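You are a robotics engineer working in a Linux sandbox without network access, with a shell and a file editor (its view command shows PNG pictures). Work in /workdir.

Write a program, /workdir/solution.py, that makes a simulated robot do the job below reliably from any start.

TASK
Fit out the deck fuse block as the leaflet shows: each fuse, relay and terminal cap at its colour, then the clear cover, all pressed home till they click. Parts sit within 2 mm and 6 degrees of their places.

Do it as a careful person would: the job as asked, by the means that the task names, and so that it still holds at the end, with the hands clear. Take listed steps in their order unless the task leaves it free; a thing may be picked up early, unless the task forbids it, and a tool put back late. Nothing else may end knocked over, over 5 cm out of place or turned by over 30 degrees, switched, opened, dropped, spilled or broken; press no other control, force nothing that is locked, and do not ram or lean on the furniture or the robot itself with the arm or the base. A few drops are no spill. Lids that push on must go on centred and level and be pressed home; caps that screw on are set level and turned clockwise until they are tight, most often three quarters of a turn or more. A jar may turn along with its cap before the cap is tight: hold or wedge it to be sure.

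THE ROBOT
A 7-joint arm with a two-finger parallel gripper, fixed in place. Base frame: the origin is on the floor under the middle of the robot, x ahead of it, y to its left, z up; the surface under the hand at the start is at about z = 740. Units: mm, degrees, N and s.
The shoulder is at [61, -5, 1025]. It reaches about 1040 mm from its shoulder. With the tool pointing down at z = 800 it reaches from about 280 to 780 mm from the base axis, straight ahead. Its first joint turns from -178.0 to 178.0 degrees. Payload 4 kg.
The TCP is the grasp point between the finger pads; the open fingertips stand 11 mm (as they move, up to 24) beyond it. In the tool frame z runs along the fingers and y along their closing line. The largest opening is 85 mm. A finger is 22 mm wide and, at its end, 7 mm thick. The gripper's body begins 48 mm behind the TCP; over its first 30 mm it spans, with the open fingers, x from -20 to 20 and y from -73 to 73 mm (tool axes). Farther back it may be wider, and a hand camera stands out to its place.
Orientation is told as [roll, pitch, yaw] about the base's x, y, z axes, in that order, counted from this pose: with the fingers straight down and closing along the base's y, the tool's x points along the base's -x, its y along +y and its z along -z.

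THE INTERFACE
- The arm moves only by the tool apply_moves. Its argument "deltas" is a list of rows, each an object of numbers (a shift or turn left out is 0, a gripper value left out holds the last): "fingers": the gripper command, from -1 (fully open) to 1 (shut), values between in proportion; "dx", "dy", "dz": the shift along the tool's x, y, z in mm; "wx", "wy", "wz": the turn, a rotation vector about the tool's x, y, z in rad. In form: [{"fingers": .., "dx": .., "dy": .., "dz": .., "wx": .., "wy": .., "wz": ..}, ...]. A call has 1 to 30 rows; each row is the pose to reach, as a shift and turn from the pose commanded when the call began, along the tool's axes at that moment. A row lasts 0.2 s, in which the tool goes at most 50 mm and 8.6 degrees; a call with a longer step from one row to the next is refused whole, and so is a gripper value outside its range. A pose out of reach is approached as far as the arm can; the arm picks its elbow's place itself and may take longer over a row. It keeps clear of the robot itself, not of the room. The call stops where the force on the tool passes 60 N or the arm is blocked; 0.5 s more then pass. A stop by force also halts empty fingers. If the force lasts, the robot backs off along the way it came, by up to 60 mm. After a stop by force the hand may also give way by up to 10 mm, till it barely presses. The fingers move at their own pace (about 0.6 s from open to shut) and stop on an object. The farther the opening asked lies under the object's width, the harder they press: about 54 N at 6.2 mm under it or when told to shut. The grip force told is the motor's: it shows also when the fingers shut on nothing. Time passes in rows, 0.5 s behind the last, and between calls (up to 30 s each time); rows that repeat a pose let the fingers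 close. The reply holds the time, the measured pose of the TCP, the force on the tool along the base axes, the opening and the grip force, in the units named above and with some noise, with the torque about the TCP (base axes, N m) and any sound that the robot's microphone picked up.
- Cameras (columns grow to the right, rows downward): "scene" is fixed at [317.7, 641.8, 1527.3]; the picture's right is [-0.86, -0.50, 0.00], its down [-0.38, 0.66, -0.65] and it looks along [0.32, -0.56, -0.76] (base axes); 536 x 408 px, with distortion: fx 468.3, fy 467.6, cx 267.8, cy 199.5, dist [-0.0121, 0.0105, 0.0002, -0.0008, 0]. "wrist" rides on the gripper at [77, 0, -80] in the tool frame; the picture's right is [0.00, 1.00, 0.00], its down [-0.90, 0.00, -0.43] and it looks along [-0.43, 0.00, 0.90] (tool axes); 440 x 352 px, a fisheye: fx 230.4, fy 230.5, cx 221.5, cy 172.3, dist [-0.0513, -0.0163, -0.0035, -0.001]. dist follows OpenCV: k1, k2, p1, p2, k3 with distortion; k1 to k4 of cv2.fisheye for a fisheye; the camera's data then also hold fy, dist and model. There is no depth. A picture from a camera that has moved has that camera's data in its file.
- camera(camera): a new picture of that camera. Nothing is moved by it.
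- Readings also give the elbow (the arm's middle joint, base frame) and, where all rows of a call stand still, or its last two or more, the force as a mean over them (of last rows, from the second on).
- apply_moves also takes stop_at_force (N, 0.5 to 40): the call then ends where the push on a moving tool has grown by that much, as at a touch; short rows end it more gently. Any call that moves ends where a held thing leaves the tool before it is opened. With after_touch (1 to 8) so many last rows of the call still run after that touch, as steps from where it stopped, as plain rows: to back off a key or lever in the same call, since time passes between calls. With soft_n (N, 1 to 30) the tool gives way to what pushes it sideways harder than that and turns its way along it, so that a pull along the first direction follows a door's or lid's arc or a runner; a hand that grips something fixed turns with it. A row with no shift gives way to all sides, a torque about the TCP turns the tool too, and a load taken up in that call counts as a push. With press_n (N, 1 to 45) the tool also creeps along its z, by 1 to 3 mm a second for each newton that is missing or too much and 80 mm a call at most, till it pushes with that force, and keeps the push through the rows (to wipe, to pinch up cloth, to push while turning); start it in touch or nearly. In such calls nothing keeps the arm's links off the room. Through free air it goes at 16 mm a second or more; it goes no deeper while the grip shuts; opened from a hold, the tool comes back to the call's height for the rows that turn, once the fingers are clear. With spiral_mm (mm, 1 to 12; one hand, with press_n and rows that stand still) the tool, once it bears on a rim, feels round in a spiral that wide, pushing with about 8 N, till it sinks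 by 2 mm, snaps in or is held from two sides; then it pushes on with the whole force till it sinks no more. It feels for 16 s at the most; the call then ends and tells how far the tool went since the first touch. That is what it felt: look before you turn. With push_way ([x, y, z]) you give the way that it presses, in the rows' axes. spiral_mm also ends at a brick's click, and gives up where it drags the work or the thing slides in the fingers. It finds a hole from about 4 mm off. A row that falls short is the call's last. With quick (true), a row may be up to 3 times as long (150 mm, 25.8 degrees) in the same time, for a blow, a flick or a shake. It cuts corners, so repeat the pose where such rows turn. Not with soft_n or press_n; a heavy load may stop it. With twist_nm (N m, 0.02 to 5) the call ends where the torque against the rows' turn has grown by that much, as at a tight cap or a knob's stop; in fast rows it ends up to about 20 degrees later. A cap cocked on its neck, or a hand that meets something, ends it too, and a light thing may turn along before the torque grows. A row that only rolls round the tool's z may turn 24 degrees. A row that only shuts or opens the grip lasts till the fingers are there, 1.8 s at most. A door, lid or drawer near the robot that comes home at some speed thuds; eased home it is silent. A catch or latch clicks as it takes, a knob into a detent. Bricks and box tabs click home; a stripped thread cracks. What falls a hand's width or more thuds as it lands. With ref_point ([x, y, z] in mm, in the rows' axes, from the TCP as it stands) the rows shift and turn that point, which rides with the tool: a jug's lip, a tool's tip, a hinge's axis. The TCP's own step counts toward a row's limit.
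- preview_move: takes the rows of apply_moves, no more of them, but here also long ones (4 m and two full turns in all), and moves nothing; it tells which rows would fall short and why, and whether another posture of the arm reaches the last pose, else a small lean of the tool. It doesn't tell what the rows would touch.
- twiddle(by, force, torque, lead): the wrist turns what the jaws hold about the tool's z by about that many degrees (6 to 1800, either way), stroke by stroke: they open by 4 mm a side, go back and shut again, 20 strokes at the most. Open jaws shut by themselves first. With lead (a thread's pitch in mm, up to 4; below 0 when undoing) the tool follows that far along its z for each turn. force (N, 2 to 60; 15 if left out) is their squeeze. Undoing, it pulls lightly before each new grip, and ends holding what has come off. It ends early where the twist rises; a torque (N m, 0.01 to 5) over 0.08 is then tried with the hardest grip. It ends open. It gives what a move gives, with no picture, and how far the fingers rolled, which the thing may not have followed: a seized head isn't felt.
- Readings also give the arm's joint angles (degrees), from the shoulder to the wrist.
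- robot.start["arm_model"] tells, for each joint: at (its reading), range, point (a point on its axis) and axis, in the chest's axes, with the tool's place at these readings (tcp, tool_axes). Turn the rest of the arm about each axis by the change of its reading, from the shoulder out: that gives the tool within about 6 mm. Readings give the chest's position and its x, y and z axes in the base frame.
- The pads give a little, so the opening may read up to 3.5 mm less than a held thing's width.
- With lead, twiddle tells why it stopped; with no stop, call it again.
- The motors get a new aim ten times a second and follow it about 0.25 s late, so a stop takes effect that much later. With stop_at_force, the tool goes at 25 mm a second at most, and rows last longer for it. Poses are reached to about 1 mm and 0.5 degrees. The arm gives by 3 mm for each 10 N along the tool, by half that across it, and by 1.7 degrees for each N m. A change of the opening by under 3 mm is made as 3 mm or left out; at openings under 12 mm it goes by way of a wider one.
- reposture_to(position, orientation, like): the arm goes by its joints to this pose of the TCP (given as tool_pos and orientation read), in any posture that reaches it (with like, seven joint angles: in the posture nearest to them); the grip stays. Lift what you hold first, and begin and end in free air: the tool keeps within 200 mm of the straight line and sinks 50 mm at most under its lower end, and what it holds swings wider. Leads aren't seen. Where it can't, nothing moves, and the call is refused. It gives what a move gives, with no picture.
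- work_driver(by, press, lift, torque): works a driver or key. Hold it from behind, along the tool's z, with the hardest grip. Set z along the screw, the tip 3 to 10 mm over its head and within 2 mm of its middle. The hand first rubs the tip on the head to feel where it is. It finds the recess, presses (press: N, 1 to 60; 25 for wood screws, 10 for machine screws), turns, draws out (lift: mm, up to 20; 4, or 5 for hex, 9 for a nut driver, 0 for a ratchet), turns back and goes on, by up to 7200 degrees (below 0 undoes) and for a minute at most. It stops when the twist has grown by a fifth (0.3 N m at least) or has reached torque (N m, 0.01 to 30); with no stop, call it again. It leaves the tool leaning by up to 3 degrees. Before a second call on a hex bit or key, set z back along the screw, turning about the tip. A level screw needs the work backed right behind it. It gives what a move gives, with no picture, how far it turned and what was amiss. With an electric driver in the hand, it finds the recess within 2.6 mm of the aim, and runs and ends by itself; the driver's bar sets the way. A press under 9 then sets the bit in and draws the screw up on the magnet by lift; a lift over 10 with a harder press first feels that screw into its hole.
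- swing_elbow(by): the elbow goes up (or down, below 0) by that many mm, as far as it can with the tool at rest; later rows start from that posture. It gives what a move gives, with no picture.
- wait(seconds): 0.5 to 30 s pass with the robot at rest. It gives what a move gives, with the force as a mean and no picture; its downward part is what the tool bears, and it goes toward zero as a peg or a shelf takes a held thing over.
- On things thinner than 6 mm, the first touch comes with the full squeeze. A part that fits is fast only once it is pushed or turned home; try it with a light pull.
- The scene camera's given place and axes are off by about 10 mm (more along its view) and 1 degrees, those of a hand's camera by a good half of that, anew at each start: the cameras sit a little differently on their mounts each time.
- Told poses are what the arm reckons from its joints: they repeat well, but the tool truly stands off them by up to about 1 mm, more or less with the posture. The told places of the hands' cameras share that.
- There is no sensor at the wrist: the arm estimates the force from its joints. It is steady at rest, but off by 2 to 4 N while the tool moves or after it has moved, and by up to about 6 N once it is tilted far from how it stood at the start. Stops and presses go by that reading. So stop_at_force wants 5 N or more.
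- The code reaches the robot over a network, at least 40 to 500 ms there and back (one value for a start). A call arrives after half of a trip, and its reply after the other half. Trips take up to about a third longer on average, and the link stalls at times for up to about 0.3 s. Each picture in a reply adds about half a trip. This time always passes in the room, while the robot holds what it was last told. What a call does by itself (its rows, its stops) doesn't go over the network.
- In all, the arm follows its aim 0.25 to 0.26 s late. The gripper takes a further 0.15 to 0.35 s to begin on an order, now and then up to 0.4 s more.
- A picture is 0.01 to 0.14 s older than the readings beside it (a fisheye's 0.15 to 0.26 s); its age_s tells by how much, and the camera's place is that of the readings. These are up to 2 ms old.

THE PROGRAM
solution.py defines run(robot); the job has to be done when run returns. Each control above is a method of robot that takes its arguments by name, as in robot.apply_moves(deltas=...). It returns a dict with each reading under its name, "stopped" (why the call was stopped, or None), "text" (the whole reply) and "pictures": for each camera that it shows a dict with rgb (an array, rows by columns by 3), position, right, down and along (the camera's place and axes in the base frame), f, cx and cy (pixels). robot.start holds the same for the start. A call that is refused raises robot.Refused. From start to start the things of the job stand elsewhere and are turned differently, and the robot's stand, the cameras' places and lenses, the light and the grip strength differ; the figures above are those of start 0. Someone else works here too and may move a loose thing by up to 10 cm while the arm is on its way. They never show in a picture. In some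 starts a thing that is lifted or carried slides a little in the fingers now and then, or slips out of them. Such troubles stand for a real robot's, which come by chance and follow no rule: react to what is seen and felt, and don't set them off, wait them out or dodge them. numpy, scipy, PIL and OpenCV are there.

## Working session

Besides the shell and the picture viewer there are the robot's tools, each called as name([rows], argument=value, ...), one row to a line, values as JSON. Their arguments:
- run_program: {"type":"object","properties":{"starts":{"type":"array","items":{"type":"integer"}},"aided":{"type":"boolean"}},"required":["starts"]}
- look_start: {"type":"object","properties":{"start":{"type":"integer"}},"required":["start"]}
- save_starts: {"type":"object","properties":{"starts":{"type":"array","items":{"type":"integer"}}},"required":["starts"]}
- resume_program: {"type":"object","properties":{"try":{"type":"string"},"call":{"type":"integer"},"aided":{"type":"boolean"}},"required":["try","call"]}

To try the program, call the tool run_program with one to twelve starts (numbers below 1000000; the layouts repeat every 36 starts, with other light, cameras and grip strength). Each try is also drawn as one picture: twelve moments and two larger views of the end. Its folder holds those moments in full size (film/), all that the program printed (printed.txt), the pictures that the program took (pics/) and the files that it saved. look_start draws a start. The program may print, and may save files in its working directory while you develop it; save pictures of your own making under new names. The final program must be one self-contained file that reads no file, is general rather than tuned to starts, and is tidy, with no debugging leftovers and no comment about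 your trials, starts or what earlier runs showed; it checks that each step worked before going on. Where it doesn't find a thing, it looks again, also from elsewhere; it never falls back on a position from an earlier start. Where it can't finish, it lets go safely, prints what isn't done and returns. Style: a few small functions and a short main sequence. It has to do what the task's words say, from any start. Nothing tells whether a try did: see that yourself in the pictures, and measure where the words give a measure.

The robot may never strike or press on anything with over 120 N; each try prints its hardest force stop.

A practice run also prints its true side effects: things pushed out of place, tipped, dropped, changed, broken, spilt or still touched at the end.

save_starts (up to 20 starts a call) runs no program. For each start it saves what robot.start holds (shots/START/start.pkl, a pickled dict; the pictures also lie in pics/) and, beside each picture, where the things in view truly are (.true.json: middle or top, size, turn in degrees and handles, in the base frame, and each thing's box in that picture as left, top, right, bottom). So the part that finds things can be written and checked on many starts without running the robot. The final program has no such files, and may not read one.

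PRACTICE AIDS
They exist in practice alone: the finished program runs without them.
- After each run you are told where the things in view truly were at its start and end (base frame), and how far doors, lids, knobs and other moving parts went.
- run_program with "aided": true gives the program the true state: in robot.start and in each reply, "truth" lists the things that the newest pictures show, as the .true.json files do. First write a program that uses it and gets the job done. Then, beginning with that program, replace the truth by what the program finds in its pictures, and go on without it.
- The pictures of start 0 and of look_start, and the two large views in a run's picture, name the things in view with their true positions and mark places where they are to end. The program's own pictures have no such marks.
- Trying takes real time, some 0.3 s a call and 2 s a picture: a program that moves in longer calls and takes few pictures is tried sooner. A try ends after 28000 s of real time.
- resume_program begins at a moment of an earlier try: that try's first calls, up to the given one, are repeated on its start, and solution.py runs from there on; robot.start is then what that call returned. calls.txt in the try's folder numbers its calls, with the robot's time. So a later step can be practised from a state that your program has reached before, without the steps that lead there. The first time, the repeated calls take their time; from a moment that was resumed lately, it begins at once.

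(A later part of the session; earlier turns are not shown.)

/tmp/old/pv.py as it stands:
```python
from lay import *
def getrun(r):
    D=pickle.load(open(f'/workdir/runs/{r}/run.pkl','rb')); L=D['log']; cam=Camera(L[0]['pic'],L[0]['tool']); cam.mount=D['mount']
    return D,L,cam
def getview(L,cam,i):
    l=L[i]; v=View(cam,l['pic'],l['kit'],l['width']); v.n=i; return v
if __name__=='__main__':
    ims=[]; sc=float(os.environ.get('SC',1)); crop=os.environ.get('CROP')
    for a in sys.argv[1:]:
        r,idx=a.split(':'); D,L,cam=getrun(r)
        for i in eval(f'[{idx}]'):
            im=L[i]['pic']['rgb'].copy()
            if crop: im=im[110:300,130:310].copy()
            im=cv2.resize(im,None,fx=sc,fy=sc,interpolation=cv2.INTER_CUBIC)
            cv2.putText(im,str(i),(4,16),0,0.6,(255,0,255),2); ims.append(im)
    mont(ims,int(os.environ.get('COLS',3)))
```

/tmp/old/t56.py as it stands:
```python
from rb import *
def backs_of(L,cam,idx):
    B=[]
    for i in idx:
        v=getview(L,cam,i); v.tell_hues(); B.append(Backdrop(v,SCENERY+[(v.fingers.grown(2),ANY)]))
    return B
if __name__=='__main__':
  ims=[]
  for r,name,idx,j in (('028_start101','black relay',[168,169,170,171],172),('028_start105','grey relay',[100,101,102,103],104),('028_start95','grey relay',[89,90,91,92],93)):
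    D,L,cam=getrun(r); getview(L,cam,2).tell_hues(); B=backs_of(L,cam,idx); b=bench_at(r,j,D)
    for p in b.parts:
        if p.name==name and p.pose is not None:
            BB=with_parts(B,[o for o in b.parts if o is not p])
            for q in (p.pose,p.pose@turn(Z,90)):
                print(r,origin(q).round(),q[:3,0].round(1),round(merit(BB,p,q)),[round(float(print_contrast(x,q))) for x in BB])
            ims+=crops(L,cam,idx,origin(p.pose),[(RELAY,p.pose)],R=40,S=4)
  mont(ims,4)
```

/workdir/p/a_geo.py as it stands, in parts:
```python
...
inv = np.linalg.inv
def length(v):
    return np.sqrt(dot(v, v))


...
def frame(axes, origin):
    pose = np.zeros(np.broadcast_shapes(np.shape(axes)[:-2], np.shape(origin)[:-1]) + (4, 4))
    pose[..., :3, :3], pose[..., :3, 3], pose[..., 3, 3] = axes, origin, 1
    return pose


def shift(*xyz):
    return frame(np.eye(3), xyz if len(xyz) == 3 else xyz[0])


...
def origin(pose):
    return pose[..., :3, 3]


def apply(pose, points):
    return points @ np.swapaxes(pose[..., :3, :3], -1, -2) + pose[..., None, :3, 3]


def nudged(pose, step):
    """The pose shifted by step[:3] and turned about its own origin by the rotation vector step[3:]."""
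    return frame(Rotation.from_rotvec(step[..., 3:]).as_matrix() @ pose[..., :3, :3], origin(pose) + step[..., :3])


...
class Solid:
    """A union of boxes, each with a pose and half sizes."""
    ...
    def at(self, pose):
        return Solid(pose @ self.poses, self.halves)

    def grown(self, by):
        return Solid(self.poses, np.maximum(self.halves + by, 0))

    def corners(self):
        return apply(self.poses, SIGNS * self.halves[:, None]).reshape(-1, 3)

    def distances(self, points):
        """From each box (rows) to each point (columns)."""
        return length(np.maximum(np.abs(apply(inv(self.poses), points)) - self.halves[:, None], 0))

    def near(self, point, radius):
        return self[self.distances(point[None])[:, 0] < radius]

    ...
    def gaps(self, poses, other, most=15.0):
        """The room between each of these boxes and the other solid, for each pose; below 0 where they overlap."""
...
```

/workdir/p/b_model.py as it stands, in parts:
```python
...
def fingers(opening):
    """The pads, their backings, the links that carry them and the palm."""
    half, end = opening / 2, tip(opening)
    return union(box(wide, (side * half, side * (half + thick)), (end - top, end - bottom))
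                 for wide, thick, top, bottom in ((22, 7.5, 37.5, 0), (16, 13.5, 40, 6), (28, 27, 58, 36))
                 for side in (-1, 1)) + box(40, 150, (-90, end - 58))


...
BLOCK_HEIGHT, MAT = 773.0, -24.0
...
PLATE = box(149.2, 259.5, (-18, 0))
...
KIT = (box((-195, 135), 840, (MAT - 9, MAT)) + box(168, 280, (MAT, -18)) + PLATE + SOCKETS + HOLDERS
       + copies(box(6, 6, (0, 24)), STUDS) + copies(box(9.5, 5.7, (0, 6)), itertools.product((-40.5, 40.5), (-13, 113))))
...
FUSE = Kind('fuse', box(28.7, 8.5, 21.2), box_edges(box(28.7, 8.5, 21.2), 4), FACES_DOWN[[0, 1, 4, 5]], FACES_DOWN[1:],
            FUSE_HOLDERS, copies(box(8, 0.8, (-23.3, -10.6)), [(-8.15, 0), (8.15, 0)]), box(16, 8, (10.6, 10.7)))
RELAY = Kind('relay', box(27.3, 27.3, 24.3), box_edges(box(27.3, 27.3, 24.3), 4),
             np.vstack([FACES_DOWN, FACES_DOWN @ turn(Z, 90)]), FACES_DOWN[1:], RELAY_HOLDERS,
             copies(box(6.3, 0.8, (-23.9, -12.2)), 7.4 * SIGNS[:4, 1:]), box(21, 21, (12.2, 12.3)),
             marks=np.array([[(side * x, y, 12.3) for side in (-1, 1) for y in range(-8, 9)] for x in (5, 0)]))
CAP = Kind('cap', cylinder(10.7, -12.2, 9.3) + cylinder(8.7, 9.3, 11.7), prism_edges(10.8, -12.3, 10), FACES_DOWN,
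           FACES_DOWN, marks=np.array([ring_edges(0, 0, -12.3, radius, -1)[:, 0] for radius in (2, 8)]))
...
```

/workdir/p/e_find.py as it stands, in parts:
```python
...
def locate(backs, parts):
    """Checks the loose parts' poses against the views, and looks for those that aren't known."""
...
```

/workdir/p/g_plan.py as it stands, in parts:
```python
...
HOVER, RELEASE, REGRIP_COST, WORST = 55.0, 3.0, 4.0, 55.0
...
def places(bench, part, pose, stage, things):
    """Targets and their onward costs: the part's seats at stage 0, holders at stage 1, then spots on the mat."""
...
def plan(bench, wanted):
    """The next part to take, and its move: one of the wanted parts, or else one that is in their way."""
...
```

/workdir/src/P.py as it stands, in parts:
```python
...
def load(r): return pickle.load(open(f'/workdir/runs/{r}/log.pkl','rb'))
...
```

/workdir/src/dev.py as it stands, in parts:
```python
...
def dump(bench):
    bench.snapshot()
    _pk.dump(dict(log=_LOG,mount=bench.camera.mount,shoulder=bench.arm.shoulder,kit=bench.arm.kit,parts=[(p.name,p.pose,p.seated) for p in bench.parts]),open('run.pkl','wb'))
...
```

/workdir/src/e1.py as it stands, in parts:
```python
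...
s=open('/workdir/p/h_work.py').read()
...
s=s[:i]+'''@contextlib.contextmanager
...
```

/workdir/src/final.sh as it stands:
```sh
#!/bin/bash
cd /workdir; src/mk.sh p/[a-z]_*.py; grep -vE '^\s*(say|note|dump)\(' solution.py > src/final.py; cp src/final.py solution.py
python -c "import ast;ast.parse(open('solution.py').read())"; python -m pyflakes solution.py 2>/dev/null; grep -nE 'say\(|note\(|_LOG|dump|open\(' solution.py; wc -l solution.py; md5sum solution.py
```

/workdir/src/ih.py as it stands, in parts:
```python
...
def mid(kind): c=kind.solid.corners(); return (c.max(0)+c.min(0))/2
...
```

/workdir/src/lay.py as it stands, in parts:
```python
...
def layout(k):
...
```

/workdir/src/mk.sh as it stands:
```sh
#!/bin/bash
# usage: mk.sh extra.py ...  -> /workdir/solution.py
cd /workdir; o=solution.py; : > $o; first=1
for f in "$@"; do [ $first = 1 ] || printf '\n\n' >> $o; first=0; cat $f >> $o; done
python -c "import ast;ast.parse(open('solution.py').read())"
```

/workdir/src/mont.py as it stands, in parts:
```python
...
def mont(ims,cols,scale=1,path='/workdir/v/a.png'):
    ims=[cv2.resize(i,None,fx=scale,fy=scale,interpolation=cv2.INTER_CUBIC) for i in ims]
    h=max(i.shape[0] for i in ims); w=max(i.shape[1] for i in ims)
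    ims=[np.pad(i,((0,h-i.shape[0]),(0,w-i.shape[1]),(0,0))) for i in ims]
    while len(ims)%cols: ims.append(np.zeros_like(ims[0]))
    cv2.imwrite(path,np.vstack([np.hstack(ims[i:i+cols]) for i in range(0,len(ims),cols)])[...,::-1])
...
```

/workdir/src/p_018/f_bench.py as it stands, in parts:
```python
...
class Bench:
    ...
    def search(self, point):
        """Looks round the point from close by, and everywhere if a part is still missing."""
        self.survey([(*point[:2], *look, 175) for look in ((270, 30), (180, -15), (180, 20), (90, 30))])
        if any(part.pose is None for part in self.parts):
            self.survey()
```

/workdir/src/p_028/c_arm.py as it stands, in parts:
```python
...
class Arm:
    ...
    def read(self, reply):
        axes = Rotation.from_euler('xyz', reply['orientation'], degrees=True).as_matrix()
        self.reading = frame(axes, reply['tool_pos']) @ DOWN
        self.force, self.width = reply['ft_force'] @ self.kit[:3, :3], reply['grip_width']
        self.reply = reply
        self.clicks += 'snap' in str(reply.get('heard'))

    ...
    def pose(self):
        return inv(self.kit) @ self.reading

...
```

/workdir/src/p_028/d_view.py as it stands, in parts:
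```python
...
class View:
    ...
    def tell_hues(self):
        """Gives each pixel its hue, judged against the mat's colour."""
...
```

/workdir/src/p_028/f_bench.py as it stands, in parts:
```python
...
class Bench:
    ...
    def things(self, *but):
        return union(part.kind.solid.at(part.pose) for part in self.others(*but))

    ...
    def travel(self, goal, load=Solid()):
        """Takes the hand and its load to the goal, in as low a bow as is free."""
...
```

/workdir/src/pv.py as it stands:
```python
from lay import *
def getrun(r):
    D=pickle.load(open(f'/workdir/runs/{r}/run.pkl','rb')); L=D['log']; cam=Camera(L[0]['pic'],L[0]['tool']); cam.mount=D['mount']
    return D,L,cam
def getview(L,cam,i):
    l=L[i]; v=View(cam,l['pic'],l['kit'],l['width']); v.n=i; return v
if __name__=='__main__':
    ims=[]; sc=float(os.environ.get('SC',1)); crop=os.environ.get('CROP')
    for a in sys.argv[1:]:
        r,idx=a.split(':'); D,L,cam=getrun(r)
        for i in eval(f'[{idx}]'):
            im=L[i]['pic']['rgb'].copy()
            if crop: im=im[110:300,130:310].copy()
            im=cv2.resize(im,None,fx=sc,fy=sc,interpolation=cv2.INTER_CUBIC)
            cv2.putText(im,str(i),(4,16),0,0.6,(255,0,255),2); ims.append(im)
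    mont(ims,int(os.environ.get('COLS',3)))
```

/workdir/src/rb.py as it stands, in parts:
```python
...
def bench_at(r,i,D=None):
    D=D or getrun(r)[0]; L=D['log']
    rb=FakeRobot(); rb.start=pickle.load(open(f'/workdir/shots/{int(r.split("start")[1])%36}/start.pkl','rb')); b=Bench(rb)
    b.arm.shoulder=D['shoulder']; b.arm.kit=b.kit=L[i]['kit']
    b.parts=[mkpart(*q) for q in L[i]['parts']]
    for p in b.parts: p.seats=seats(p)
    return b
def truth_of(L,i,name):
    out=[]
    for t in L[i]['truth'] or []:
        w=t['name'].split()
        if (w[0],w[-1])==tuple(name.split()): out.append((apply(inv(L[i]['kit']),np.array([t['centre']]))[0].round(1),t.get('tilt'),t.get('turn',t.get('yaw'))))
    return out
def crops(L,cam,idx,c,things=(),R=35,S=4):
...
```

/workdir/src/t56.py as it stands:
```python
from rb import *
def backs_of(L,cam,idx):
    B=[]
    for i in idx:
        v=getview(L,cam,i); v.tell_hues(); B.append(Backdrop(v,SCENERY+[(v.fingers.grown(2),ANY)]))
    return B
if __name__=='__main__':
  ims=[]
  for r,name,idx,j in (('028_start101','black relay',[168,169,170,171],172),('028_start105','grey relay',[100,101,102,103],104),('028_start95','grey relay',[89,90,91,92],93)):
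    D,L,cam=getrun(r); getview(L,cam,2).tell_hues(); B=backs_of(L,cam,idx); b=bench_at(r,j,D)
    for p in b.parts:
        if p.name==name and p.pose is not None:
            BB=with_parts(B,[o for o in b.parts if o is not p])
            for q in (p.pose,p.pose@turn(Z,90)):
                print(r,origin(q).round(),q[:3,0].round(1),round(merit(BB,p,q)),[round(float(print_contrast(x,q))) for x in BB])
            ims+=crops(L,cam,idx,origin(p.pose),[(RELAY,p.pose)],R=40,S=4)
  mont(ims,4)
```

run_program(starts=[95,101,105,106,144,39], aided=true)

```text
start 95: the program ran to its end; ended at 1160 s after 454 calls; force stops 0; side effects: none; picture: runs/029_start95/film.png
truly, at the start (base frame, mm): blue maxi fuse middle [606.0, 100.0, 753.0], turned 96.0 degrees; blue maxi fuse middle [690.0, 155.0, 762.0], turned 90.0 degrees; yellow maxi fuse middle [622.0, 305.0, 753.0], turned 9.0 degrees; yellow maxi fuse middle [687.0, 350.0, 753.0], turned 30.0 degrees; orange maxi fuse middle [610.0, 208.0, 767.0], turned -90.0 degrees; orange maxi fuse middle [680.0, 208.0, 767.0], turned -90.0 degrees; green maxi fuse middle [646.0, 275.0, 753.0], turned -73.0 degrees; green maxi fuse middle [718.0, 277.0, 753.0], turned 63.0 degrees; red maxi fuse middle [610.0, 172.0, 767.0], turned -90.0 degrees; red maxi fuse middle [680.0, 174.0, 768.0], turned -90.0 degrees; black plug-in relay middle [809.0, 338.0, 763.0], turned -14.0 degrees; grey plug-in relay middle [808.0, 197.0, 763.0], turned 44.0 degrees; black plug-in relay middle [770.0, 141.0, 769.0], turned -90.0 degrees; red terminal cap middle [604.0, -214.0, 761.0], turned 3.0 degrees; black terminal cap middle [658.0, -325.0, 761.0], turned -112.0 degrees; clear fuse cover middle [777.0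, -315.0, 780.0], turned -156.0 degrees
truly, at the end (base frame, mm): blue maxi fuse middle [751.0, 45.0, 791.0], turned -90.0 degrees; blue maxi fuse middle [699.0, -30.0, 791.0], turned -90.0 degrees; yellow maxi fuse middle [699.0, -5.0, 791.0], turned -90.0 degrees; yellow maxi fuse middle [728.0, 25.0, 788.0], turned 15.0 degrees; orange maxi fuse middle [610.0, 208.0, 767.0], turned -90.0 degrees; orange maxi fuse middle [680.0, 208.0, 767.0], turned -90.0 degrees; green maxi fuse middle [646.0, 275.0, 753.0], turned -73.0 degrees; green maxi fuse middle [718.0, 277.0, 753.0], turned 63.0 degrees; red maxi fuse middle [610.0, 172.0, 767.0], turned -90.0 degrees; red maxi fuse middle [680.0, 173.0, 767.0], turned -90.0 degrees; black plug-in relay middle [809.0, 338.0, 763.0], turned -14.0 degrees; grey plug-in relay middle [808.0, 197.0, 763.0], turned 44.0 degrees; black plug-in relay middle [770.0, 141.0, 769.0], turned -90.0 degrees; red terminal cap middle [604.0, -214.0, 761.0], turned 2.0 degrees; black terminal cap middle [658.0, -325.0, 761.0], turned -112.0 degrees; clear fuse cover middle [777.0, -315.0, 780.0], turned -156.0 degrees
Stopped: the yellow fuse can't be seated. Not seated: yellow fuse, orange fuse, orange fuse, green fuse, green fuse, red fuse, red fuse, grey relay, black relay, black relay, black cap, red cap, clear cover

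start 101: the program ran to its end; ended at 1920 s after 879 calls; force stops 0; side effects: none; picture: runs/029_start101/film.png
truly, at the start (base frame, mm): blue maxi fuse middle [560.0, -64.0, 767.0], turned -90.0 degrees; blue maxi fuse middle [596.0, -66.0, 757.0], turned -1.0 degrees; yellow maxi fuse middle [576.0, 130.0, 753.0], turned -178.0 degrees; yellow maxi fuse middle [624.0, 148.0, 753.0], turned 63.0 degrees; orange maxi fuse middle [560.0, 8.0, 767.0], turned -90.0 degrees; orange maxi fuse middle [630.0, 8.0, 767.0], turned -90.0 degrees; green maxi fuse middle [537.0, 142.0, 753.0], turned 1.0 degrees; green maxi fuse middle [655.0, 102.0, 753.0], turned -128.0 degrees; red maxi fuse middle [560.0, -28.0, 767.0], turned -90.0 degrees; red maxi fuse middle [630.0, -28.0, 767.0], turned -90.0 degrees; black plug-in relay middle [753.0, 105.0, 763.0], turned -51.0 degrees; grey plug-in relay middle [759.0, -4.0, 763.0], turned 51.0 degrees; black plug-in relay middle [758.0, -53.0, 763.0], turned -1.0 degrees; red terminal cap middle [554.0, -424.0, 761.0], turned 123.0 degrees; black terminal cap middle [531.0, -526.0, 761.0], turned -140.0 degrees; clear fuse cover middle [697.0, -529.0, 780.0], turned 18.0 degrees
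truly, at the end (base frame, mm): blue maxi fuse middle [649.0, -230.0, 791.0], turned -90.0 degrees; blue maxi fuse middle [701.0, -155.0, 791.0], turned -90.0 degrees; yellow maxi fuse middle [701.0, -180.0, 791.0], turned 90.0 degrees; yellow maxi fuse middle [649.0, -205.0, 791.0], turned 90.0 degrees; orange maxi fuse middle [649.0, -255.0, 791.0], turned 90.0 degrees; orange maxi fuse middle [701.0, -205.0, 791.0], turned -90.0 degrees; green maxi fuse middle [701.0, -230.0, 791.0], turned -90.0 degrees; green maxi fuse middle [649.0, -155.0, 791.0], turned -90.0 degrees; red maxi fuse middle [649.0, -180.0, 791.0], turned -90.0 degrees; red maxi fuse middle [701.0, -255.0, 791.0], turned -90.0 degrees; black plug-in relay middle [721.0, -310.0, 794.0], turned -90.0 degrees; grey plug-in relay middle [675.0, -310.0, 794.0], turned -90.0 degrees; black plug-in relay middle [629.0, -310.0, 794.0], turned 90.0 degrees; red terminal cap middle [707.0, -361.0, 792.0], turned 52.0 degrees; black terminal cap middle [643.0, -361.0, 792.0], turned -166.0 degrees; clear fuse cover middle [675.0, -205.0, 804.0], turned 90.0 degrees
All parts have clicked home.

start 105: the program ran to its end; ended at 2103 s after 1066 calls; force stops 0; side effects: none; picture: runs/029_start105/film.png
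truly, at the start (base frame, mm): blue maxi fuse middle [476.0, -25.0, 753.0], turned 75.0 degrees; blue maxi fuse middle [580.0, -14.0, 767.0], turned -90.0 degrees; yellow maxi fuse middle [474.0, 208.0, 753.0], turned 82.0 degrees; yellow maxi fuse middle [620.0, 145.0, 753.0], turned 20.0 degrees; orange maxi fuse middle [510.0, 58.0, 767.0], turned -90.0 degrees; orange maxi fuse middle [547.0, 108.0, 753.0], turned -83.0 degrees; green maxi fuse middle [472.0, 100.0, 753.0], turned -47.0 degrees; green maxi fuse middle [558.0, 162.0, 753.0], turned 1.0 degrees; red maxi fuse middle [523.0, 2.0, 761.0], turned 90.0 degrees; red maxi fuse middle [580.0, 22.0, 767.0], turned -90.0 degrees; black plug-in relay middle [684.0, 173.0, 763.0], turned -69.0 degrees; grey plug-in relay middle [710.0, 59.0, 763.0], turned 106.0 degrees; black plug-in relay middle [670.0, -9.0, 769.0], turned -90.0 degrees; red terminal cap middle [523.0, -384.0, 761.0], turned 156.0 degrees; black terminal cap middle [490.0, -453.0, 761.0], turned 71.0 degrees; clear fuse cover middle [685.0, -455.0, 780.0], turned -105.0 degrees
truly, at the end (base frame, mm): blue maxi fuse middle [599.0, -180.0, 791.0], turned -90.0 degrees; blue maxi fuse middle [651.0, -105.0, 792.0], turned -90.0 degrees; yellow maxi fuse middle [651.0, -130.0, 791.0], turned -90.0 degrees; yellow maxi fuse middle [599.0, -155.0, 791.0], turned 90.0 degrees; orange maxi fuse middle [599.0, -205.0, 791.0], turned -90.0 degrees; orange maxi fuse middle [651.0, -155.0, 791.0], turned 90.0 degrees; green maxi fuse middle [651.0, -180.0, 792.0], turned 90.0 degrees; green maxi fuse middle [599.0, -105.0, 791.0], turned -90.0 degrees; red maxi fuse middle [599.0, -130.0, 791.0], turned 90.0 degrees; red maxi fuse middle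 [651.0, -205.0, 791.0], turned -90.0 degrees; black plug-in relay middle [671.0, -260.0, 794.0], turned 90.0 degrees; grey plug-in relay middle [625.0, -260.0, 794.0], turned -90.0 degrees; black plug-in relay middle [579.0, -260.0, 794.0], turned -90.0 degrees; red terminal cap middle [657.0, -311.0, 792.0], turned 162.0 degrees; black terminal cap middle [593.0, -311.0, 792.0], turned -37.0 degrees; clear fuse cover middle [625.0, -155.0, 804.0], turned 90.0 degrees
All parts have clicked home.

start 106: the program ran to its end; ended at 1709 s after 882 calls; force stops 0; side effects: none; picture: runs/029_start106/film.png
truly, at the start (base frame, mm): blue maxi fuse middle [510.0, 86.0, 767.0], turned -90.0 degrees; blue maxi fuse middle [580.0, 86.0, 767.0], turned -90.0 degrees; yellow maxi fuse middle [487.0, 253.0, 753.0], turned 29.0 degrees; yellow maxi fuse middle [605.0, 306.0, 753.0], turned 107.0 degrees; orange maxi fuse middle [545.0, 204.0, 759.0], turned -15.0 degrees; orange maxi fuse middle [580.0, 160.0, 768.0], turned -90.0 degrees; green maxi fuse middle [473.0, 199.0, 753.0], turned -1.0 degrees; green maxi fuse middle [580.0, 261.0, 753.0], turned 107.0 degrees; red maxi fuse middle [475.0, 113.0, 753.0], turned -72.0 degrees; red maxi fuse middle [604.0, 138.0, 762.0], turned 74.0 degrees; black plug-in relay middle [667.0, 264.0, 763.0], turned 98.0 degrees; grey plug-in relay middle [670.0, 153.0, 769.0], turned -90.0 degrees; black plug-in relay middle [741.0, 76.0, 763.0], turned -65.0 degrees; red terminal cap middle [545.0, -303.0, 761.0], turned 29.0 degrees; black terminal cap middle [555.0, -388.0, 761.0], turned 144.0 degrees; clear fuse cover middle [635.0, -365.0, 780.0], turned -90.0 degrees
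truly, at the end (base frame, mm): blue maxi fuse middle [651.0, -5.0, 791.0], turned -90.0 degrees; blue maxi fuse middle [599.0, -80.0, 791.0], turned -90.0 degrees; yellow maxi fuse middle [599.0, -55.0, 791.0], turned -90.0 degrees; yellow maxi fuse middle [651.0, -30.0, 791.0], turned -90.0 degrees; orange maxi fuse middle [651.0, -55.0, 791.0], turned -90.0 degrees; orange maxi fuse middle [599.0, -105.0, 791.0], turned 90.0 degrees; green maxi fuse middle [599.0, -5.0, 791.0], turned -90.0 degrees; green maxi fuse middle [651.0, -80.0, 791.0], turned -90.0 degrees; red maxi fuse middle [599.0, -30.0, 791.0], turned -90.0 degrees; red maxi fuse middle [651.0, -105.0, 791.0], turned 90.0 degrees; black plug-in relay middle [671.0, -160.0, 794.0], turned 90.0 degrees; grey plug-in relay middle [625.0, -160.0, 794.0], turned -90.0 degrees; black plug-in relay middle [579.0, -160.0, 794.0], turned -90.0 degrees; red terminal cap middle [657.0, -211.0, 792.0], turned -180.0 degrees; black terminal cap middle [593.0, -211.0, 792.0], turned 14.0 degrees; clear fuse cover middle [625.0, -55.0, 804.0], turned 90.0 degrees
All parts have clicked home.

start 144: the program ran to its end; ended at 2641 s after 1580 calls; force stops 0; side effects: fb relay2 on the floor; picture: runs/029_start144/film.png
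truly, at the start (base frame, mm): blue maxi fuse middle [580.0, 243.0, 767.0], turned -117.0 degrees; blue maxi fuse middle [630.0, 236.0, 767.0], turned -90.0 degrees; yellow maxi fuse middle [594.0, 382.0, 753.0], turned 76.0 degrees; yellow maxi fuse middle [630.0, 380.0, 767.0], turned -90.0 degrees; orange maxi fuse middle [518.0, 339.0, 753.0], turned 3.0 degrees; orange maxi fuse middle [630.0, 308.0, 767.0], turned -90.0 degrees; green maxi fuse middle [595.0, 442.0, 753.0], turned -95.0 degrees; green maxi fuse middle [630.0, 344.0, 767.0], turned -90.0 degrees; red maxi fuse middle [560.0, 272.0, 767.0], turned -90.0 degrees; red maxi fuse middle [630.0, 272.0, 767.0], turned -90.0 degrees; black plug-in relay middle [722.0, 401.0, 763.0], turned -125.0 degrees; grey plug-in relay middle [720.0, 303.0, 769.0], turned -90.0 degrees; black plug-in relay middle [782.0, 246.0, 763.0], turned 44.0 degrees; red terminal cap middle [528.0, -67.0, 761.0], turned 151.0 degrees; black terminal cap middle [529.0, -211.0, 761.0], turned 31.0 degrees; clear fuse cover middle [715.0, -232.0, 780.0], turned 96.0 degrees
truly, at the end (base frame, mm): blue maxi fuse middle [701.0, 145.0, 791.0], turned -90.0 degrees; blue maxi fuse middle [649.0, 70.0, 791.0], turned -90.0 degrees; yellow maxi fuse middle [701.0, 120.0, 791.0], turned -90.0 degrees; yellow maxi fuse middle [649.0, 95.0, 791.0], turned 90.0 degrees; orange maxi fuse middle [701.0, 95.0, 791.0], turned -90.0 degrees; orange maxi fuse middle [649.0, 45.0, 791.0], turned 90.0 degrees; green maxi fuse middle [701.0, 70.0, 792.0], turned 90.0 degrees; green maxi fuse middle [649.0, 145.0, 791.0], turned -90.0 degrees; red maxi fuse middle [701.0, 45.0, 791.0], turned -90.0 degrees; red maxi fuse middle [649.0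, 120.0, 791.0], turned -90.0 degrees; black plug-in relay middle [721.0, -10.0, 794.0], turned 90.0 degrees; grey plug-in relay middle [675.0, -10.0, 794.0], turned 90.0 degrees; red terminal cap middle [528.0, -67.0, 761.0], turned 151.0 degrees; black terminal cap middle [529.0, -211.0, 761.0], turned 31.0 degrees; clear fuse cover middle [715.0, -232.0, 780.0], turned 96.0 degrees; teal crew t-shirt middle [622.0, 606.0, 774.0], its own corners (two of the hem, then the upper outer ends) [[588.0, 495.0, 751.0], [679.0, 601.0, 746.0], [665.0, 614.0, 758.0], [548.0, 567.0, 745.0]], the middle of its top edge [651.0, 669.0, 749.0], 19% lying open
Stopped: the black relay can't be seated. Not seated: black relay, black cap, red cap, clear cover

start 39: the program ran to its end; ended at 1615 s after 706 calls; force stops 0; side effects: none; picture: runs/029_start39/film.png
truly, at the start (base frame, mm): blue maxi fuse middle [510.0, -64.0, 767.0], turned -90.0 degrees; blue maxi fuse middle [600.0, -87.0, 753.0], turned 1.0 degrees; yellow maxi fuse middle [478.0, 135.0, 753.0], turned 25.0 degrees; yellow maxi fuse middle [580.0, 80.0, 767.0], turned -90.0 degrees; orange maxi fuse middle [510.0, 8.0, 767.0], turned -90.0 degrees; orange maxi fuse middle [580.0, 8.0, 767.0], turned -90.0 degrees; green maxi fuse middle [564.0, 147.0, 753.0], turned 20.0 degrees; green maxi fuse middle [580.0, 44.0, 767.0], turned -90.0 degrees; red maxi fuse middle [510.0, -28.0, 767.0], turned -90.0 degrees; red maxi fuse middle [580.0, -28.0, 767.0], turned -90.0 degrees; black plug-in relay middle [649.0, 156.0, 763.0], turned 64.0 degrees; grey plug-in relay middle [670.0, 3.0, 769.0], turned -90.0 degrees; black plug-in relay middle [670.0, -59.0, 769.0], turned -90.0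 degrees; red terminal cap middle [498.0, -392.0, 761.0], turned 19.0 degrees; black terminal cap middle [543.0, -525.0, 761.0], turned 127.0 degrees; clear fuse cover middle [635.0, -515.0, 780.0], turned -90.0 degrees
truly, at the end (base frame, mm): blue maxi fuse middle [651.0, -155.0, 791.0], turned -90.0 degrees; blue maxi fuse middle [599.0, -230.0, 791.0], turned -90.0 degrees; yellow maxi fuse middle [651.0, -180.0, 791.0], turned -90.0 degrees; yellow maxi fuse middle [599.0, -205.0, 791.0], turned 90.0 degrees; orange maxi fuse middle [599.0, -255.0, 791.0], turned 90.0 degrees; orange maxi fuse middle [651.0, -205.0, 791.0], turned -90.0 degrees; green maxi fuse middle [651.0, -230.0, 791.0], turned 90.0 degrees; green maxi fuse middle [599.0, -155.0, 791.0], turned -90.0 degrees; red maxi fuse middle [651.0, -255.0, 791.0], turned -90.0 degrees; red maxi fuse middle [599.0, -180.0, 791.0], turned 90.0 degrees; black plug-in relay middle [671.0, -310.0, 794.0], turned -90.0 degrees; grey plug-in relay middle [625.0, -310.0, 794.0], turned 90.0 degrees; black plug-in relay middle [579.0, -310.0, 794.0], turned -90.0 degrees; red terminal cap middle [657.0, -361.0, 792.0], turned 106.0 degrees; black terminal cap middle [593.0, -361.0, 792.0], turned 16.0 degrees; clear fuse cover middle [625.0, -205.0, 804.0], turned -90.0 degrees
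All parts have clicked home.
```

```bash
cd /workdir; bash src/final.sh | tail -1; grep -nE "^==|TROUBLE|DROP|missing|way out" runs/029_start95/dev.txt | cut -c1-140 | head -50
```

```text
f14f0fb8faf7a892b22a18a9ea9579d8  solution.py
1:missing [] 94
3:== blue fuse [-35. 214.  -6.] st 0 cost 6 w 29.2 4.5 sl 14 30 [-26.  25.  24.] t 94 pic 27
14:== blue fuse [-117.  149.  -19.] st 1 cost 14 w 29.2 4.5 sl 37 52 [-115.  191.    0.] t 162 pic 29
22:== blue fuse [-115.  191.    0.] st 0 cost 2 w 8.9 4.5 sl 8 8 [ 26. 100.  24.] t 197 pic 31
33:== yellow fuse [-109.  359.  -19.] st 3 cost 27 w 34.0 4.5 sl 0 0 [-145.  110.  -19.] t 234 pic 33
39:missing [] 281
41:== yellow fuse [-144.  110.  -19.] st 1 cost 14 w 29.2 4.5 sl 45 45 [-115.  191.    0.] t 281 pic 39
49:== yellow fuse [-115.  191.    0.] st 0 cost 2 w 29.2 4.5 sl 0 0 [-26.  50.  24.] t 318 pic 41
60:== yellow fuse [-41. 410. -19.] st 3 cost 32 w 43.0 4.5 sl 0 0 [-145.  110.  -19.] t 356 pic 43
65:TROUBLE stopped in row 5: the held thing left the tool; the commanded pose is now the measured one
66:missing [] 398
68:== yellow fuse [-145.  107.  -19.] st 1 cost 15 w 29.2 4.5 sl 34 52 [-45. 335.   0.] t 398 pic 49
76:== yellow fuse [-45. 335.   0.] st 0 cost 3 w 29.2 4.5 sl 0 0 [26. 75. 24.] t 433 pic 51
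81:TROUBLE stopped in row 25: the held thing left the tool; the commanded pose is now the measured one
82:missing [] 478
83:TROUBLE there is no room to take the yellow fuse
84:missing [] 508
85:TROUBLE there is no room to take the yellow fuse
86:missing [] 538
87:TROUBLE there is no room to take the yellow fuse
88:missing [] 568
89:TROUBLE there is no room to take the yellow fuse
90:missing [] 596
91:TROUBLE there is no room to take the yellow fuse
92:missing [] 628
93:TROUBLE there is no room to take the yellow fuse
94:missing [] 657
95:TROUBLE there is no room to take the yellow fuse
96:missing [] 687
97:TROUBLE there is no room to take the yellow fuse
98:missing [] 717
99:TROUBLE there is no room to take the yellow fuse
100:missing [] 748
101:TROUBLE there is no room to take the yellow fuse
102:missing [] 776
103:TROUBLE there is no room to take the yellow fuse
104:missing [] 808
105:TROUBLE there is no room to take the yellow fuse
106:missing [] 836
107:TROUBLE there is no room to take the yellow fuse
108:missing [] 867
109:TROUBLE there is no room to take the yellow fuse
110:missing [] 902
111:TROUBLE there is no room to take the yellow fuse
112:missing [] 935
113:TROUBLE there is no room to take the yellow fuse
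114:missing ['yellow fuse'] 974
115:missing [] 1044
116:TROUBLE there is no room to take the yellow fuse
117:missing ['yellow fuse'] 1075
```

```bash
cd /workdir; grep -nE "^==|TROUBLE|DROP|missing|way out" runs/029_start144/dev.txt | grep -A14 "black relay" | cut -c1-140 | head -24
```

```text
208:== black relay [106. 196. -10.] st 1 cost 13 w 28 4.5 sl 38 52 [ 45. 258.   2.] t 778 pic 80
213:DROP black relay 3 26 [ 92. 189.  51.] 0.0
214:TROUBLE test drop
215:missing [] 815
217:== black relay [115. 186. -12.] st 2 cost 25 w 28 4.5 sl 45 45 [-145.  110.  -10.] t 815 pic 85
222:TROUBLE stopped in row 11: the held thing left the tool; the commanded pose is now the measured one
223:missing ['black relay'] 856
224:missing ['black relay'] 911
226:== black relay [ 53. 357. -10.] st 3 cost 28 w 28 4.5 sl 14 14 [-145.   40.  -10.] t 911 pic 110
231:DROP black relay 1 12 [ 32. 286.  75.] 0.0
232:TROUBLE test drop
233:missing ['black relay'] 948
234:missing ['black relay'] 1003
236:== black relay [ 18. 293.  -3.] st 3 cost 40 w 28 4.5 sl 10 10 [-145.  110.   -2.] t 1003 pic 135
242:missing ['black relay'] 1050
243:missing ['black relay'] 1107
245:== black relay [-144.  101.  -10.] st 1 cost 11 w 28 4.5 sl 45 45 [ 45. 320.   2.] t 1107 pic 161
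259:missing ['black relay'] 1204
261:== black relay [ 45. 320.   2.] st 0 cost 2 w 28 4.5 sl 14 15 [ 46. -55.  26.] t 1204 pic 183
266:TROUBLE stopped in row 5: the held thing left the tool; the commanded pose is now the measured one
267:missing ['black relay'] 1242
268:missing ['black relay'] 1300
270:== black relay [102. 222. -10.] st 3 cost 42 w 36 4.5 sl 10 10 [-145.  110.  -10.] t 1300 pic 208
276:missing ['black relay'] 1339
```

```bash
cd /workdir/src; cat > t68.py <<'E'
from t56 import *
r='029_start95'; D,L,cam=getrun(r); getview(L,cam,2).tell_hues(); b=bench_at(r,57,D)
for i in (57,61,65):
    b=bench_at(r,i,D)
    for p in b.parts:
        if p.name=='yellow fuse' and not p.seated: print(i,None if p.pose is None else p.pose[:3].round(2).tolist())
i=56; b=bench_at(r,57,D); p=[p for p in b.parts if p.name=='yellow fuse' and not p.seated][0]
if p.pose is None: p=[p for p in bench_at(r,56,D).parts if p.name=='yellow fuse' and not p.seated][0]
if p.pose is None: b=bench_at(r,52,D); p=[p for p in b.parts if p.name=='yellow fuse' and not p.seated][0]; p.pose=None; locate(backs_of(L,cam,range(52,56)),b.parts)
print(p.pose,truth_of(L,54,'yellow fuse'))
mont(crops(L,cam,range(52,60),origin(p.pose),[(FUSE,p.pose)],R=45,S=3),4)
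E
OMP_NUM_THREADS=1 python t68.py && echo ok; sed -n 217,223p ../runs/029_start144/dev.txt | cut -c1-170; grep -n "left the tool" ../runs/029_start144/calls.txt | head -3 | cut -c1-300; sed -n 1,3p ../runs/029_start144/calls.txt | cut -c1-300
```

```text
57 None
61 None
65 None
[[-0.52 -0.81 -0.27  1.45]
 [-0.12 -0.25  0.96 86.  ]
 [-0.84  0.54  0.03 15.67]
 [ 0.    0.    0.    1.  ]] [(array([-26.5,  50. ,  18.4]), 0, -90.0), (array([ 2.6, 79.9, 15.4]), 90, 15.0)]
ok
== black relay [115. 186. -12.] st 2 cost 25 w 28 4.5 sl 45 45 [-145.  110.  -10.] t 815 pic 85
confirm [-0.03 -0.17 -0.27] 0.06
  at       [0.4 0.3 0.7] [ 0.2 -0.4 -0.1] lag [-0.2  0.1  0.1] F [-1. -1.  3.] w 37.6
  shut     [0.3 0.1 0.9] [ 0.2 -0.4 -0.1] lag [-0.3 -0.1  0.3] F [-2. -2.  1.] w 28.1
  lifted   [-0.5  0.3 -0.2] [-0.1 -0.3 -0. ] lag [-0.5  0.3 -0.2] F [-1. -1. -0.] w 28.1 None
TROUBLE stopped in row 11: the held thing left the tool; the commanded pose is now the measured one
missing ['black relay'] 856
1 8.6 s reposture_to
2 8.7 s camera
3 11.2 s apply_moves
```

View /workdir/v/a.png

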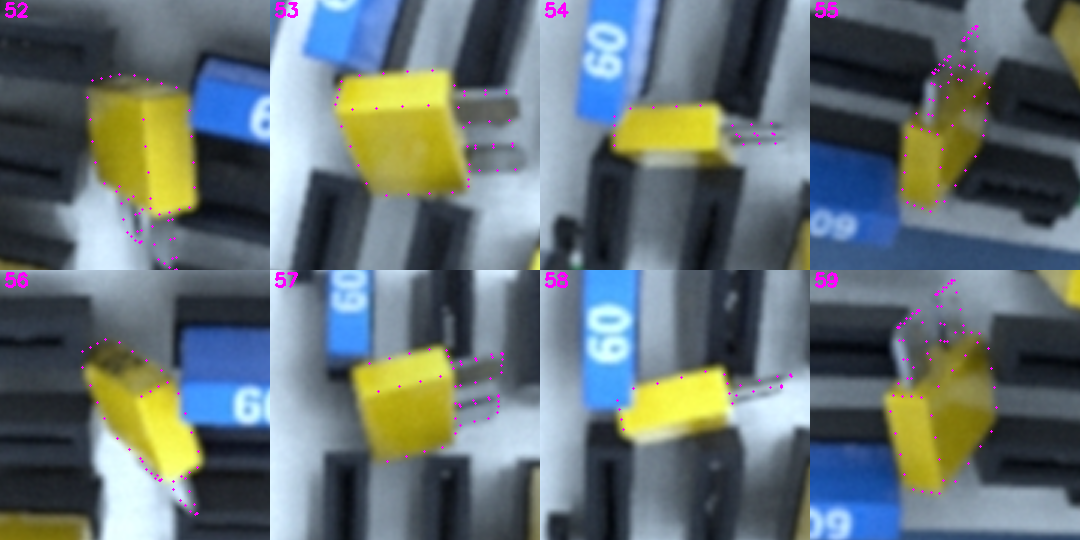

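```bash
cd /workdir/src; cat > t69.py <<'E'
import glob,re
n=0; runs=0; moves=0
for f in sorted(glob.glob('/workdir/runs/02[3-9]*/dev.txt')):
    L=open(f).read().split('\n'); runs+=1; out=[]
    for i,l in enumerate(L):
        if l.startswith('==') and ' st ' in l: cur=l; moves+=1; last=''
        if l.startswith('  '): last=l.split()[0]
        if 'left the' in l and l.startswith('TROUBLE'):
            n+=1; name=' '.join(cur.split()[1:3]); v=re.findall(r'\[(.*?)\]',cur)
            nxt=next((m for m in L[i:] if m.startswith('== '+name)),None)
            g=lambda s:','.join(str(int(float(x))) for x in s.split())
            row=re.search(r'row (\d+)',l)
            out.append(f"{name.split()[1][0]}{re.search(r' st (.)',cur)[1]} {last[:4]} r{row[1] if row else '-'} {g(v[0])}>{g(v[1])} @{g(re.findall(r'\[(.*?)\]',nxt)[0]) if nxt and '[' in nxt else None}")
    if out: print(f.split('/')[-2][1:].replace('start',''),' | '.join(out))
print(n,runs,moves)
E
python t69.py
```

```text
23_41 f0 lift r7 -115,335,1>26,75,24 @-45,335,1 | f0 lift r6 -45,263,1>-26,0,24 @-115,263,1
23_50 r1 lift r21 -144,109,-10>45,320,2 @15,259,-10 | r1 lift r18 -145,111,-10>45,320,2 @59,289,-7
23_55 f0 lift r7 -115,335,0>-26,50,24 @-37,139,-5 | c0 lift r6 21,-328,28>0,50,52 @23,-255,28
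23_57 f1 lift r13 -144,40,-19>-115,335,0 @-158,207,-16
23_71 f0 lift r20 -115,263,0>-26,0,24 @-39,69,26
24_50 f2 lift r5 -143,359,-19>-145,40,-19 @-124,274,-6
25_61 f0 lift r10 -115,263,1>-26,0,24 @-45,263,0 | f3 lift r17 -143,313,-19>-145,110,-19 @-148,105,-19
25_64 f1 lift r11 -145,109,-19>-45,335,0 @-91,403,-19
26_74 f3 lift r5 -121,359,-19>-145,110,-19 @None
26_76 f2 lift r6 -44,156,-19>-145,40,-19 @-141,51,-19 | f1 lift r7 -141,51,-19>-45,191,0 @-140,49,-19
26_80 f2 lift r3 -57,412,-19>-145,40,-19 @-147,39,-19 | f1 abov r5 -145,39,-19>-45,191,0 @-46,191,1 | f0 lift r9 -46,191,1>26,75,24 @-47,153,-15
26_83 f0 lift r7 -45,191,0>26,100,24 @-45,191,1
26_89 r2 lift r12 77,345,-10>-145,110,-10 @74,343,-10
27_108 f0 lift r5 -45,191,1>-26,25,24 @-95,198,1
27_119 f0 lift r5 -115,191,0>26,75,24 @-32,167,-15 | f1 lift r11 -146,34,-19>-45,335,0 @-144,35,-19 | f0 lift r10 -45,263,1>-26,0,24 @-115,263,0 | f1 lift r22 -80,372,-19>-45,335,0 @-98,404,-13 | r1 lift r5 -144,41,-10>45,320,2 @-108,71,-8
28_101 f1 lift r7 -145,110,-19>-45,263,0 @-144,397,-19
28_144 r2 lift r4 35,364,-10>-145,40,-10 @15,324,-3 | r1 lift r10 -145,39,-10>45,320,2 @-141,39,-10
28_164 f1 lift r8 -145,40,-19>-45,335,0 @-108,81,-10
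28_95 f3 lift r10 -109,359,-19>-145,110,-19 @-164,170,-19 | r3 lift r7 82,247,-10>-145,40,-10 @87,245,-10
29_106 c0 lift r3 10,-260,28>0,50,52 @64,-31,61
29_144 r2 lift r11 115,186,-12>-145,110,-10 @53,357,-10 | r0 lift r5 45,320,2>46,-55,26 @102,222,-10
29_95 f3 lift r5 -41,410,-19>-145,110,-19 @-145,107,-19 | f0 lift r25 -45,335,0>26,75,24 @None
37 48 1363
```

```bash
cd /workdir/src; cat > t70.py <<'E'
from rb import *
def carry(b,p,m,log):
    arm=b.arm; tool=p.pose@m.hold; up=shift(20*Z+20*(p.pose[:3,2] if p.pose[2,2]>.9 else Z))@tool
    arm.command=arm.reading=arm.kit@up; arm.opening=0; arm.width=m.width; b.held=p
    arm.send=lambda poses,**o: log.append(np.array(poses)@inv(m.hold))
    b.travel(shift(0,0,HOVER)@m.target@m.hold,p.kind.solid.at(inv(m.hold))); b.held=None
if __name__=='__main__':
  r='029_start144'; D,L,cam=getrun(r); b=bench_at(r,85,D); p,m=plan(b,[p for p in b.parts if p.name=='black relay']); log=[]; carry(b,p,m,log)
  print(m.stage,origin(m.target)); print(origin(log[0]).round().astype(int).tolist())
  H=[]
  for k in (0,1,3,5,9,12,20,23,29,31,33,35):
    b=layout(k); o=[]
    for n in range(40):
        if all(p.seated for p in b.parts): break
        first=[p for p in b.parts if not p.seated][0]; p,m=plan(b,[p for p in b.parts if not p.seated and p.name==first.name])
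        log=[]; carry(b,p,m,log); P=origin(log[0]); off=KIT[0].grown(1000*Z).distances(P)[0].max(); over=(PLATE.grown(1000*Z+10).distances(P)[0]==0).sum()
        H.append((m.stage,len(P)-2,P[:,2].max()-MAT,off,over,length(np.diff(P,axis=0)).max()*5)); p.pose=m.target; p.seated=m.stage==0
  H=np.array(H)
  for s in range(4):
    h=H[H[:,0]==s]; print('stage',s,len(h),*[f'{n} {np.percentile(h[:,i+1],[10,50,90,100]).round()}' for i,n in enumerate(('rows','top','off','overblock','v'))])
E
OMP_NUM_THREADS=1 python t70.py
```

```text
2 [-145.    110.    -10.05]
[[88, 157, 46], [59, 131, 64], [27, 107, 82], [-7, 86, 100], [-43, 69, 117], [-81, 57, 132], [-116, 50, 143], [-146, 49, 150], [-171, 53, 151], [-188, 61, 148], [-199, 71, 139], [-201, 82, 126], [-196, 93, 109], [-184, 102, 89], [-167, 108, 67], [-145, 110, 45], [-145, 110, 45], [-145, 110, 45]]
stage 0 192 rows [ 4.  8. 23. 31.] top [ 98. 103. 119. 186.] off [0. 0. 0. 0.] overblock [ 4.  7. 14. 22.] v [ 55. 201. 219. 225.]
stage 1 65 rows [13. 20. 23. 25.] top [ 79.  81.  96. 127.] off [ 0.  0. 37. 88.] overblock [0. 0. 3. 7.] v [ 37.  92. 179. 216.]
stage 2 36 rows [ 8. 12. 23. 26.] top [60. 82. 94. 95.] off [0. 0. 0. 0.] overblock [0. 0. 4. 6.] v [ 70. 131. 206. 217.]
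stage 3 16 rows [ 6.  9. 16. 22.] top [ 60.  64. 107. 130.] off [0. 0. 0. 0.] overblock [0. 0. 1. 3.] v [ 93. 196. 211. 222.]
```

```bash
cd /workdir/src; cat > t71.py <<'E'
from rb import *
# random resting poses of a dropped part -> /tmp/drops_N.pkl
def drop(kind,xy,world,rng,iters):
    pose=frame(Rotation.random(random_state=rng.integers(1<<30)).as_matrix(),np.r_[xy,75.])
    world=world.near(np.r_[xy,0],90); com=mid(kind)*0.3
    Zs=shift(np.arange(0,-110,-1.)[:,None]*Z)@pose; pose=Zs[np.argmax(kind.solid.gaps(Zs,world,3).min(1)<0)-1]
    for it in range(iters):
        s=rng.choice([1,.4,.15]); st=rng.normal(size=(120,6))*s*(0.7,.7,.7,.06,.06,.06); st[:,2]=-np.abs(st[:,2])
        P=nudged(pose,st); cost=apply(P,com[None])[:,0,2]+0.25*length(st[:,:2])+1.0*length(st[:,3:])
        cost[kind.solid.gaps(P,world,3).min(1)<0]=1e9
        if cost.min()<apply(pose,com[None])[0,2]: pose=P[cost.argmin()]
    return pose
def scene(k,j):
    b=layout(k)
    for q in b.parts[:j]: q.pose=places(b,q,q.pose,0,Solid())[0][0]; q.seated=True
    return b,b.parts[j]
if __name__=='__main__':
    rng=np.random.default_rng(int(sys.argv[1])); out=[]; t=time.time()
    while time.time()-t<float(sys.argv[2]):
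        k=rng.choice([0,1,2,3,4,5,7,8,9,10,12,13,15,16,17,18,20,23,29,31,33,34,35]); j=rng.integers(15); b,p=scene(k,j)
        where=rng.choice(['block','block','holders'])
        xy=rng.uniform((-60,-20),(60,135)) if p.kind is FUSE else rng.uniform((-70,-90),(70,135)) if p.kind is RELAY else rng.uniform((-70,-140),(70,-60))
        if where=='holders':
            if p.kind is CAP: continue
            xy=rng.uniform((-150,140),(80,380))
        out.append((k,j,where,drop(p.kind,xy,KIT+b.things(p),rng,150)))
    pickle.dump(out,open(f'/tmp/drops_{sys.argv[1]}.pkl','wb')); print(len(out))
E
cat > t72.py <<'E'
from t71 import *
import collections
Dr=pickle.load(open(f'/tmp/drops_{sys.argv[1]}.pkl','rb'))[:int(sys.argv[2])]; C=collections.Counter(); bad=[]
for n,(k,j,where,pose) in enumerate(Dr):
    b,p=scene(k,j); p.pose=pose
    try: q,m=plan(b,[p]); res='ok' if q is p else 'other'
    except Trouble: res='NONE'; bad.append(n)
    C[where,p.kind.name,res]+=1
print(sorted(C.items())); print(bad)
E
export OMP_NUM_THREADS=1; (python t71.py 0 100 & python t71.py 1 100; wait); (timeout 450 python t72.py 0 130 > o1.txt 2>&1 & timeout 450 python t72.py 1 130 > o2.txt 2>&1; wait); cat o1.txt o2.txt | sed "s/np.str_//g"
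```

```text
417
421
[((('block'), 'cap', 'ok'), 11), ((('block'), 'fuse', 'NONE'), 6), ((('block'), 'fuse', 'ok'), 45), ((('block'), 'relay', 'ok'), 24), ((('holders'), 'fuse', 'ok'), 31), ((('holders'), 'relay', 'ok'), 13)]
[12, 23, 34, 60, 84, 86]
[((('block'), 'cap', 'ok'), 9), ((('block'), 'fuse', 'NONE'), 4), ((('block'), 'fuse', 'ok'), 62), ((('block'), 'relay', 'ok'), 18), ((('holders'), 'fuse', 'ok'), 29), ((('holders'), 'relay', 'ok'), 8)]
[28, 37, 38, 86]
```

```bash
cd /workdir/src; cat > t73.py <<'E'
from t71 import *
def render(b,p,tool=None,w=0,S=4.5,R=36):
    ims=[]; c=origin(p.pose)
    S_=[(KIT[2:],(90,90,90)),(b.things(p),(80,140,255)),(p.kind.solid.at(p.pose),(255,220,0))]+([(fingers(w)[:6].at(tool),(255,60,60))] if tool is not None else [])
    for ax,d in (((0,1),2),((1,2),0)):
        im=np.full((int(2*R*S*.8),)*2+(3,),255,np.uint8)
        for sol,col in S_:
            for i in range(len(sol.poses)):
                if sol[i].distances(c[None])[0,0]>(28 if col[0]<255 else 99): continue
                P=((sol[i].corners()-c)[:,ax]*(1,-1)+R)*S*.8
                cv2.polylines(im,[cv2.convexHull(P.astype(np.int32))],True,col,2 if col[1]==220 else 1)
        ims.append(im)
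    return np.vstack(ims)
if __name__=='__main__':
  ims=[]
  for f,N in ((0,[12,23,34,60,84,86]),(1,[28,37,38,86])):
    Dr=pickle.load(open(f'/tmp/drops_{f}.pkl','rb'))
    for n in N:
        k,j,where,pose=Dr[n]; b,p=scene(k,j); p.pose=pose; ims.append(render(b,p)); print(f,n,k,j,origin(pose).round(),'x',pose[:3,0].round(1),'y',pose[:3,1].round(1),'z',pose[:3,2].round(1))
  mont(ims,5)
E
OMP_NUM_THREADS=1 python t73.py
```

```text
0 12 2 9 [-10.  77.  18.] x [ 0.7 -0.7 -0. ] y [0. 0. 1.] z [-0.7 -0.7  0. ]
0 23 20 7 [ 0. 22. 12.] x [-0.1 -1.  -0. ] y [-0.9  0.1  0.4] z [-0.4  0.  -0.9]
0 34 9 7 [-7. 35. 23.] x [ 1.  -0.2  0. ] y [0.2 1.  0. ] z [-0. -0.  1.]
0 60 29 8 [-1. 28. 12.] x [ 0.2  1.  -0. ] y [ 1.  -0.2  0.2] z [ 0.2 -0.  -1. ]
0 84 1 7 [40. 36. 11.] x [-1.   0.2  0. ] y [0.2 1.  0. ] z [ 0.  0. -1.]
0 86 16 9 [-0. 32. 12.] x [ 0.  1. -0.] y [ 0.9 -0.   0.4] z [ 0.4 -0.  -0.9]
1 28 23 7 [ 2. 33. 15.] x [-0.  0.  1.] y [ 0.9 -0.3  0. ] z [ 0.3  0.9 -0. ]
1 37 23 1 [-4. 68. 15.] x [ 0.6 -0.1 -0.8] y [-0.8  0.1 -0.6] z [0.1 1.  0. ]
1 38 16 6 [-1. 71. 15.] x [-0.3  0.   0.9] y [ 0.9 -0.1  0.3] z [0.1 1.  0. ]
1 86 3 8 [34. 88. 15.] x [ 0. -0. -1.] y [-0. -1.  0.] z [-1.  0. -0.]
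```

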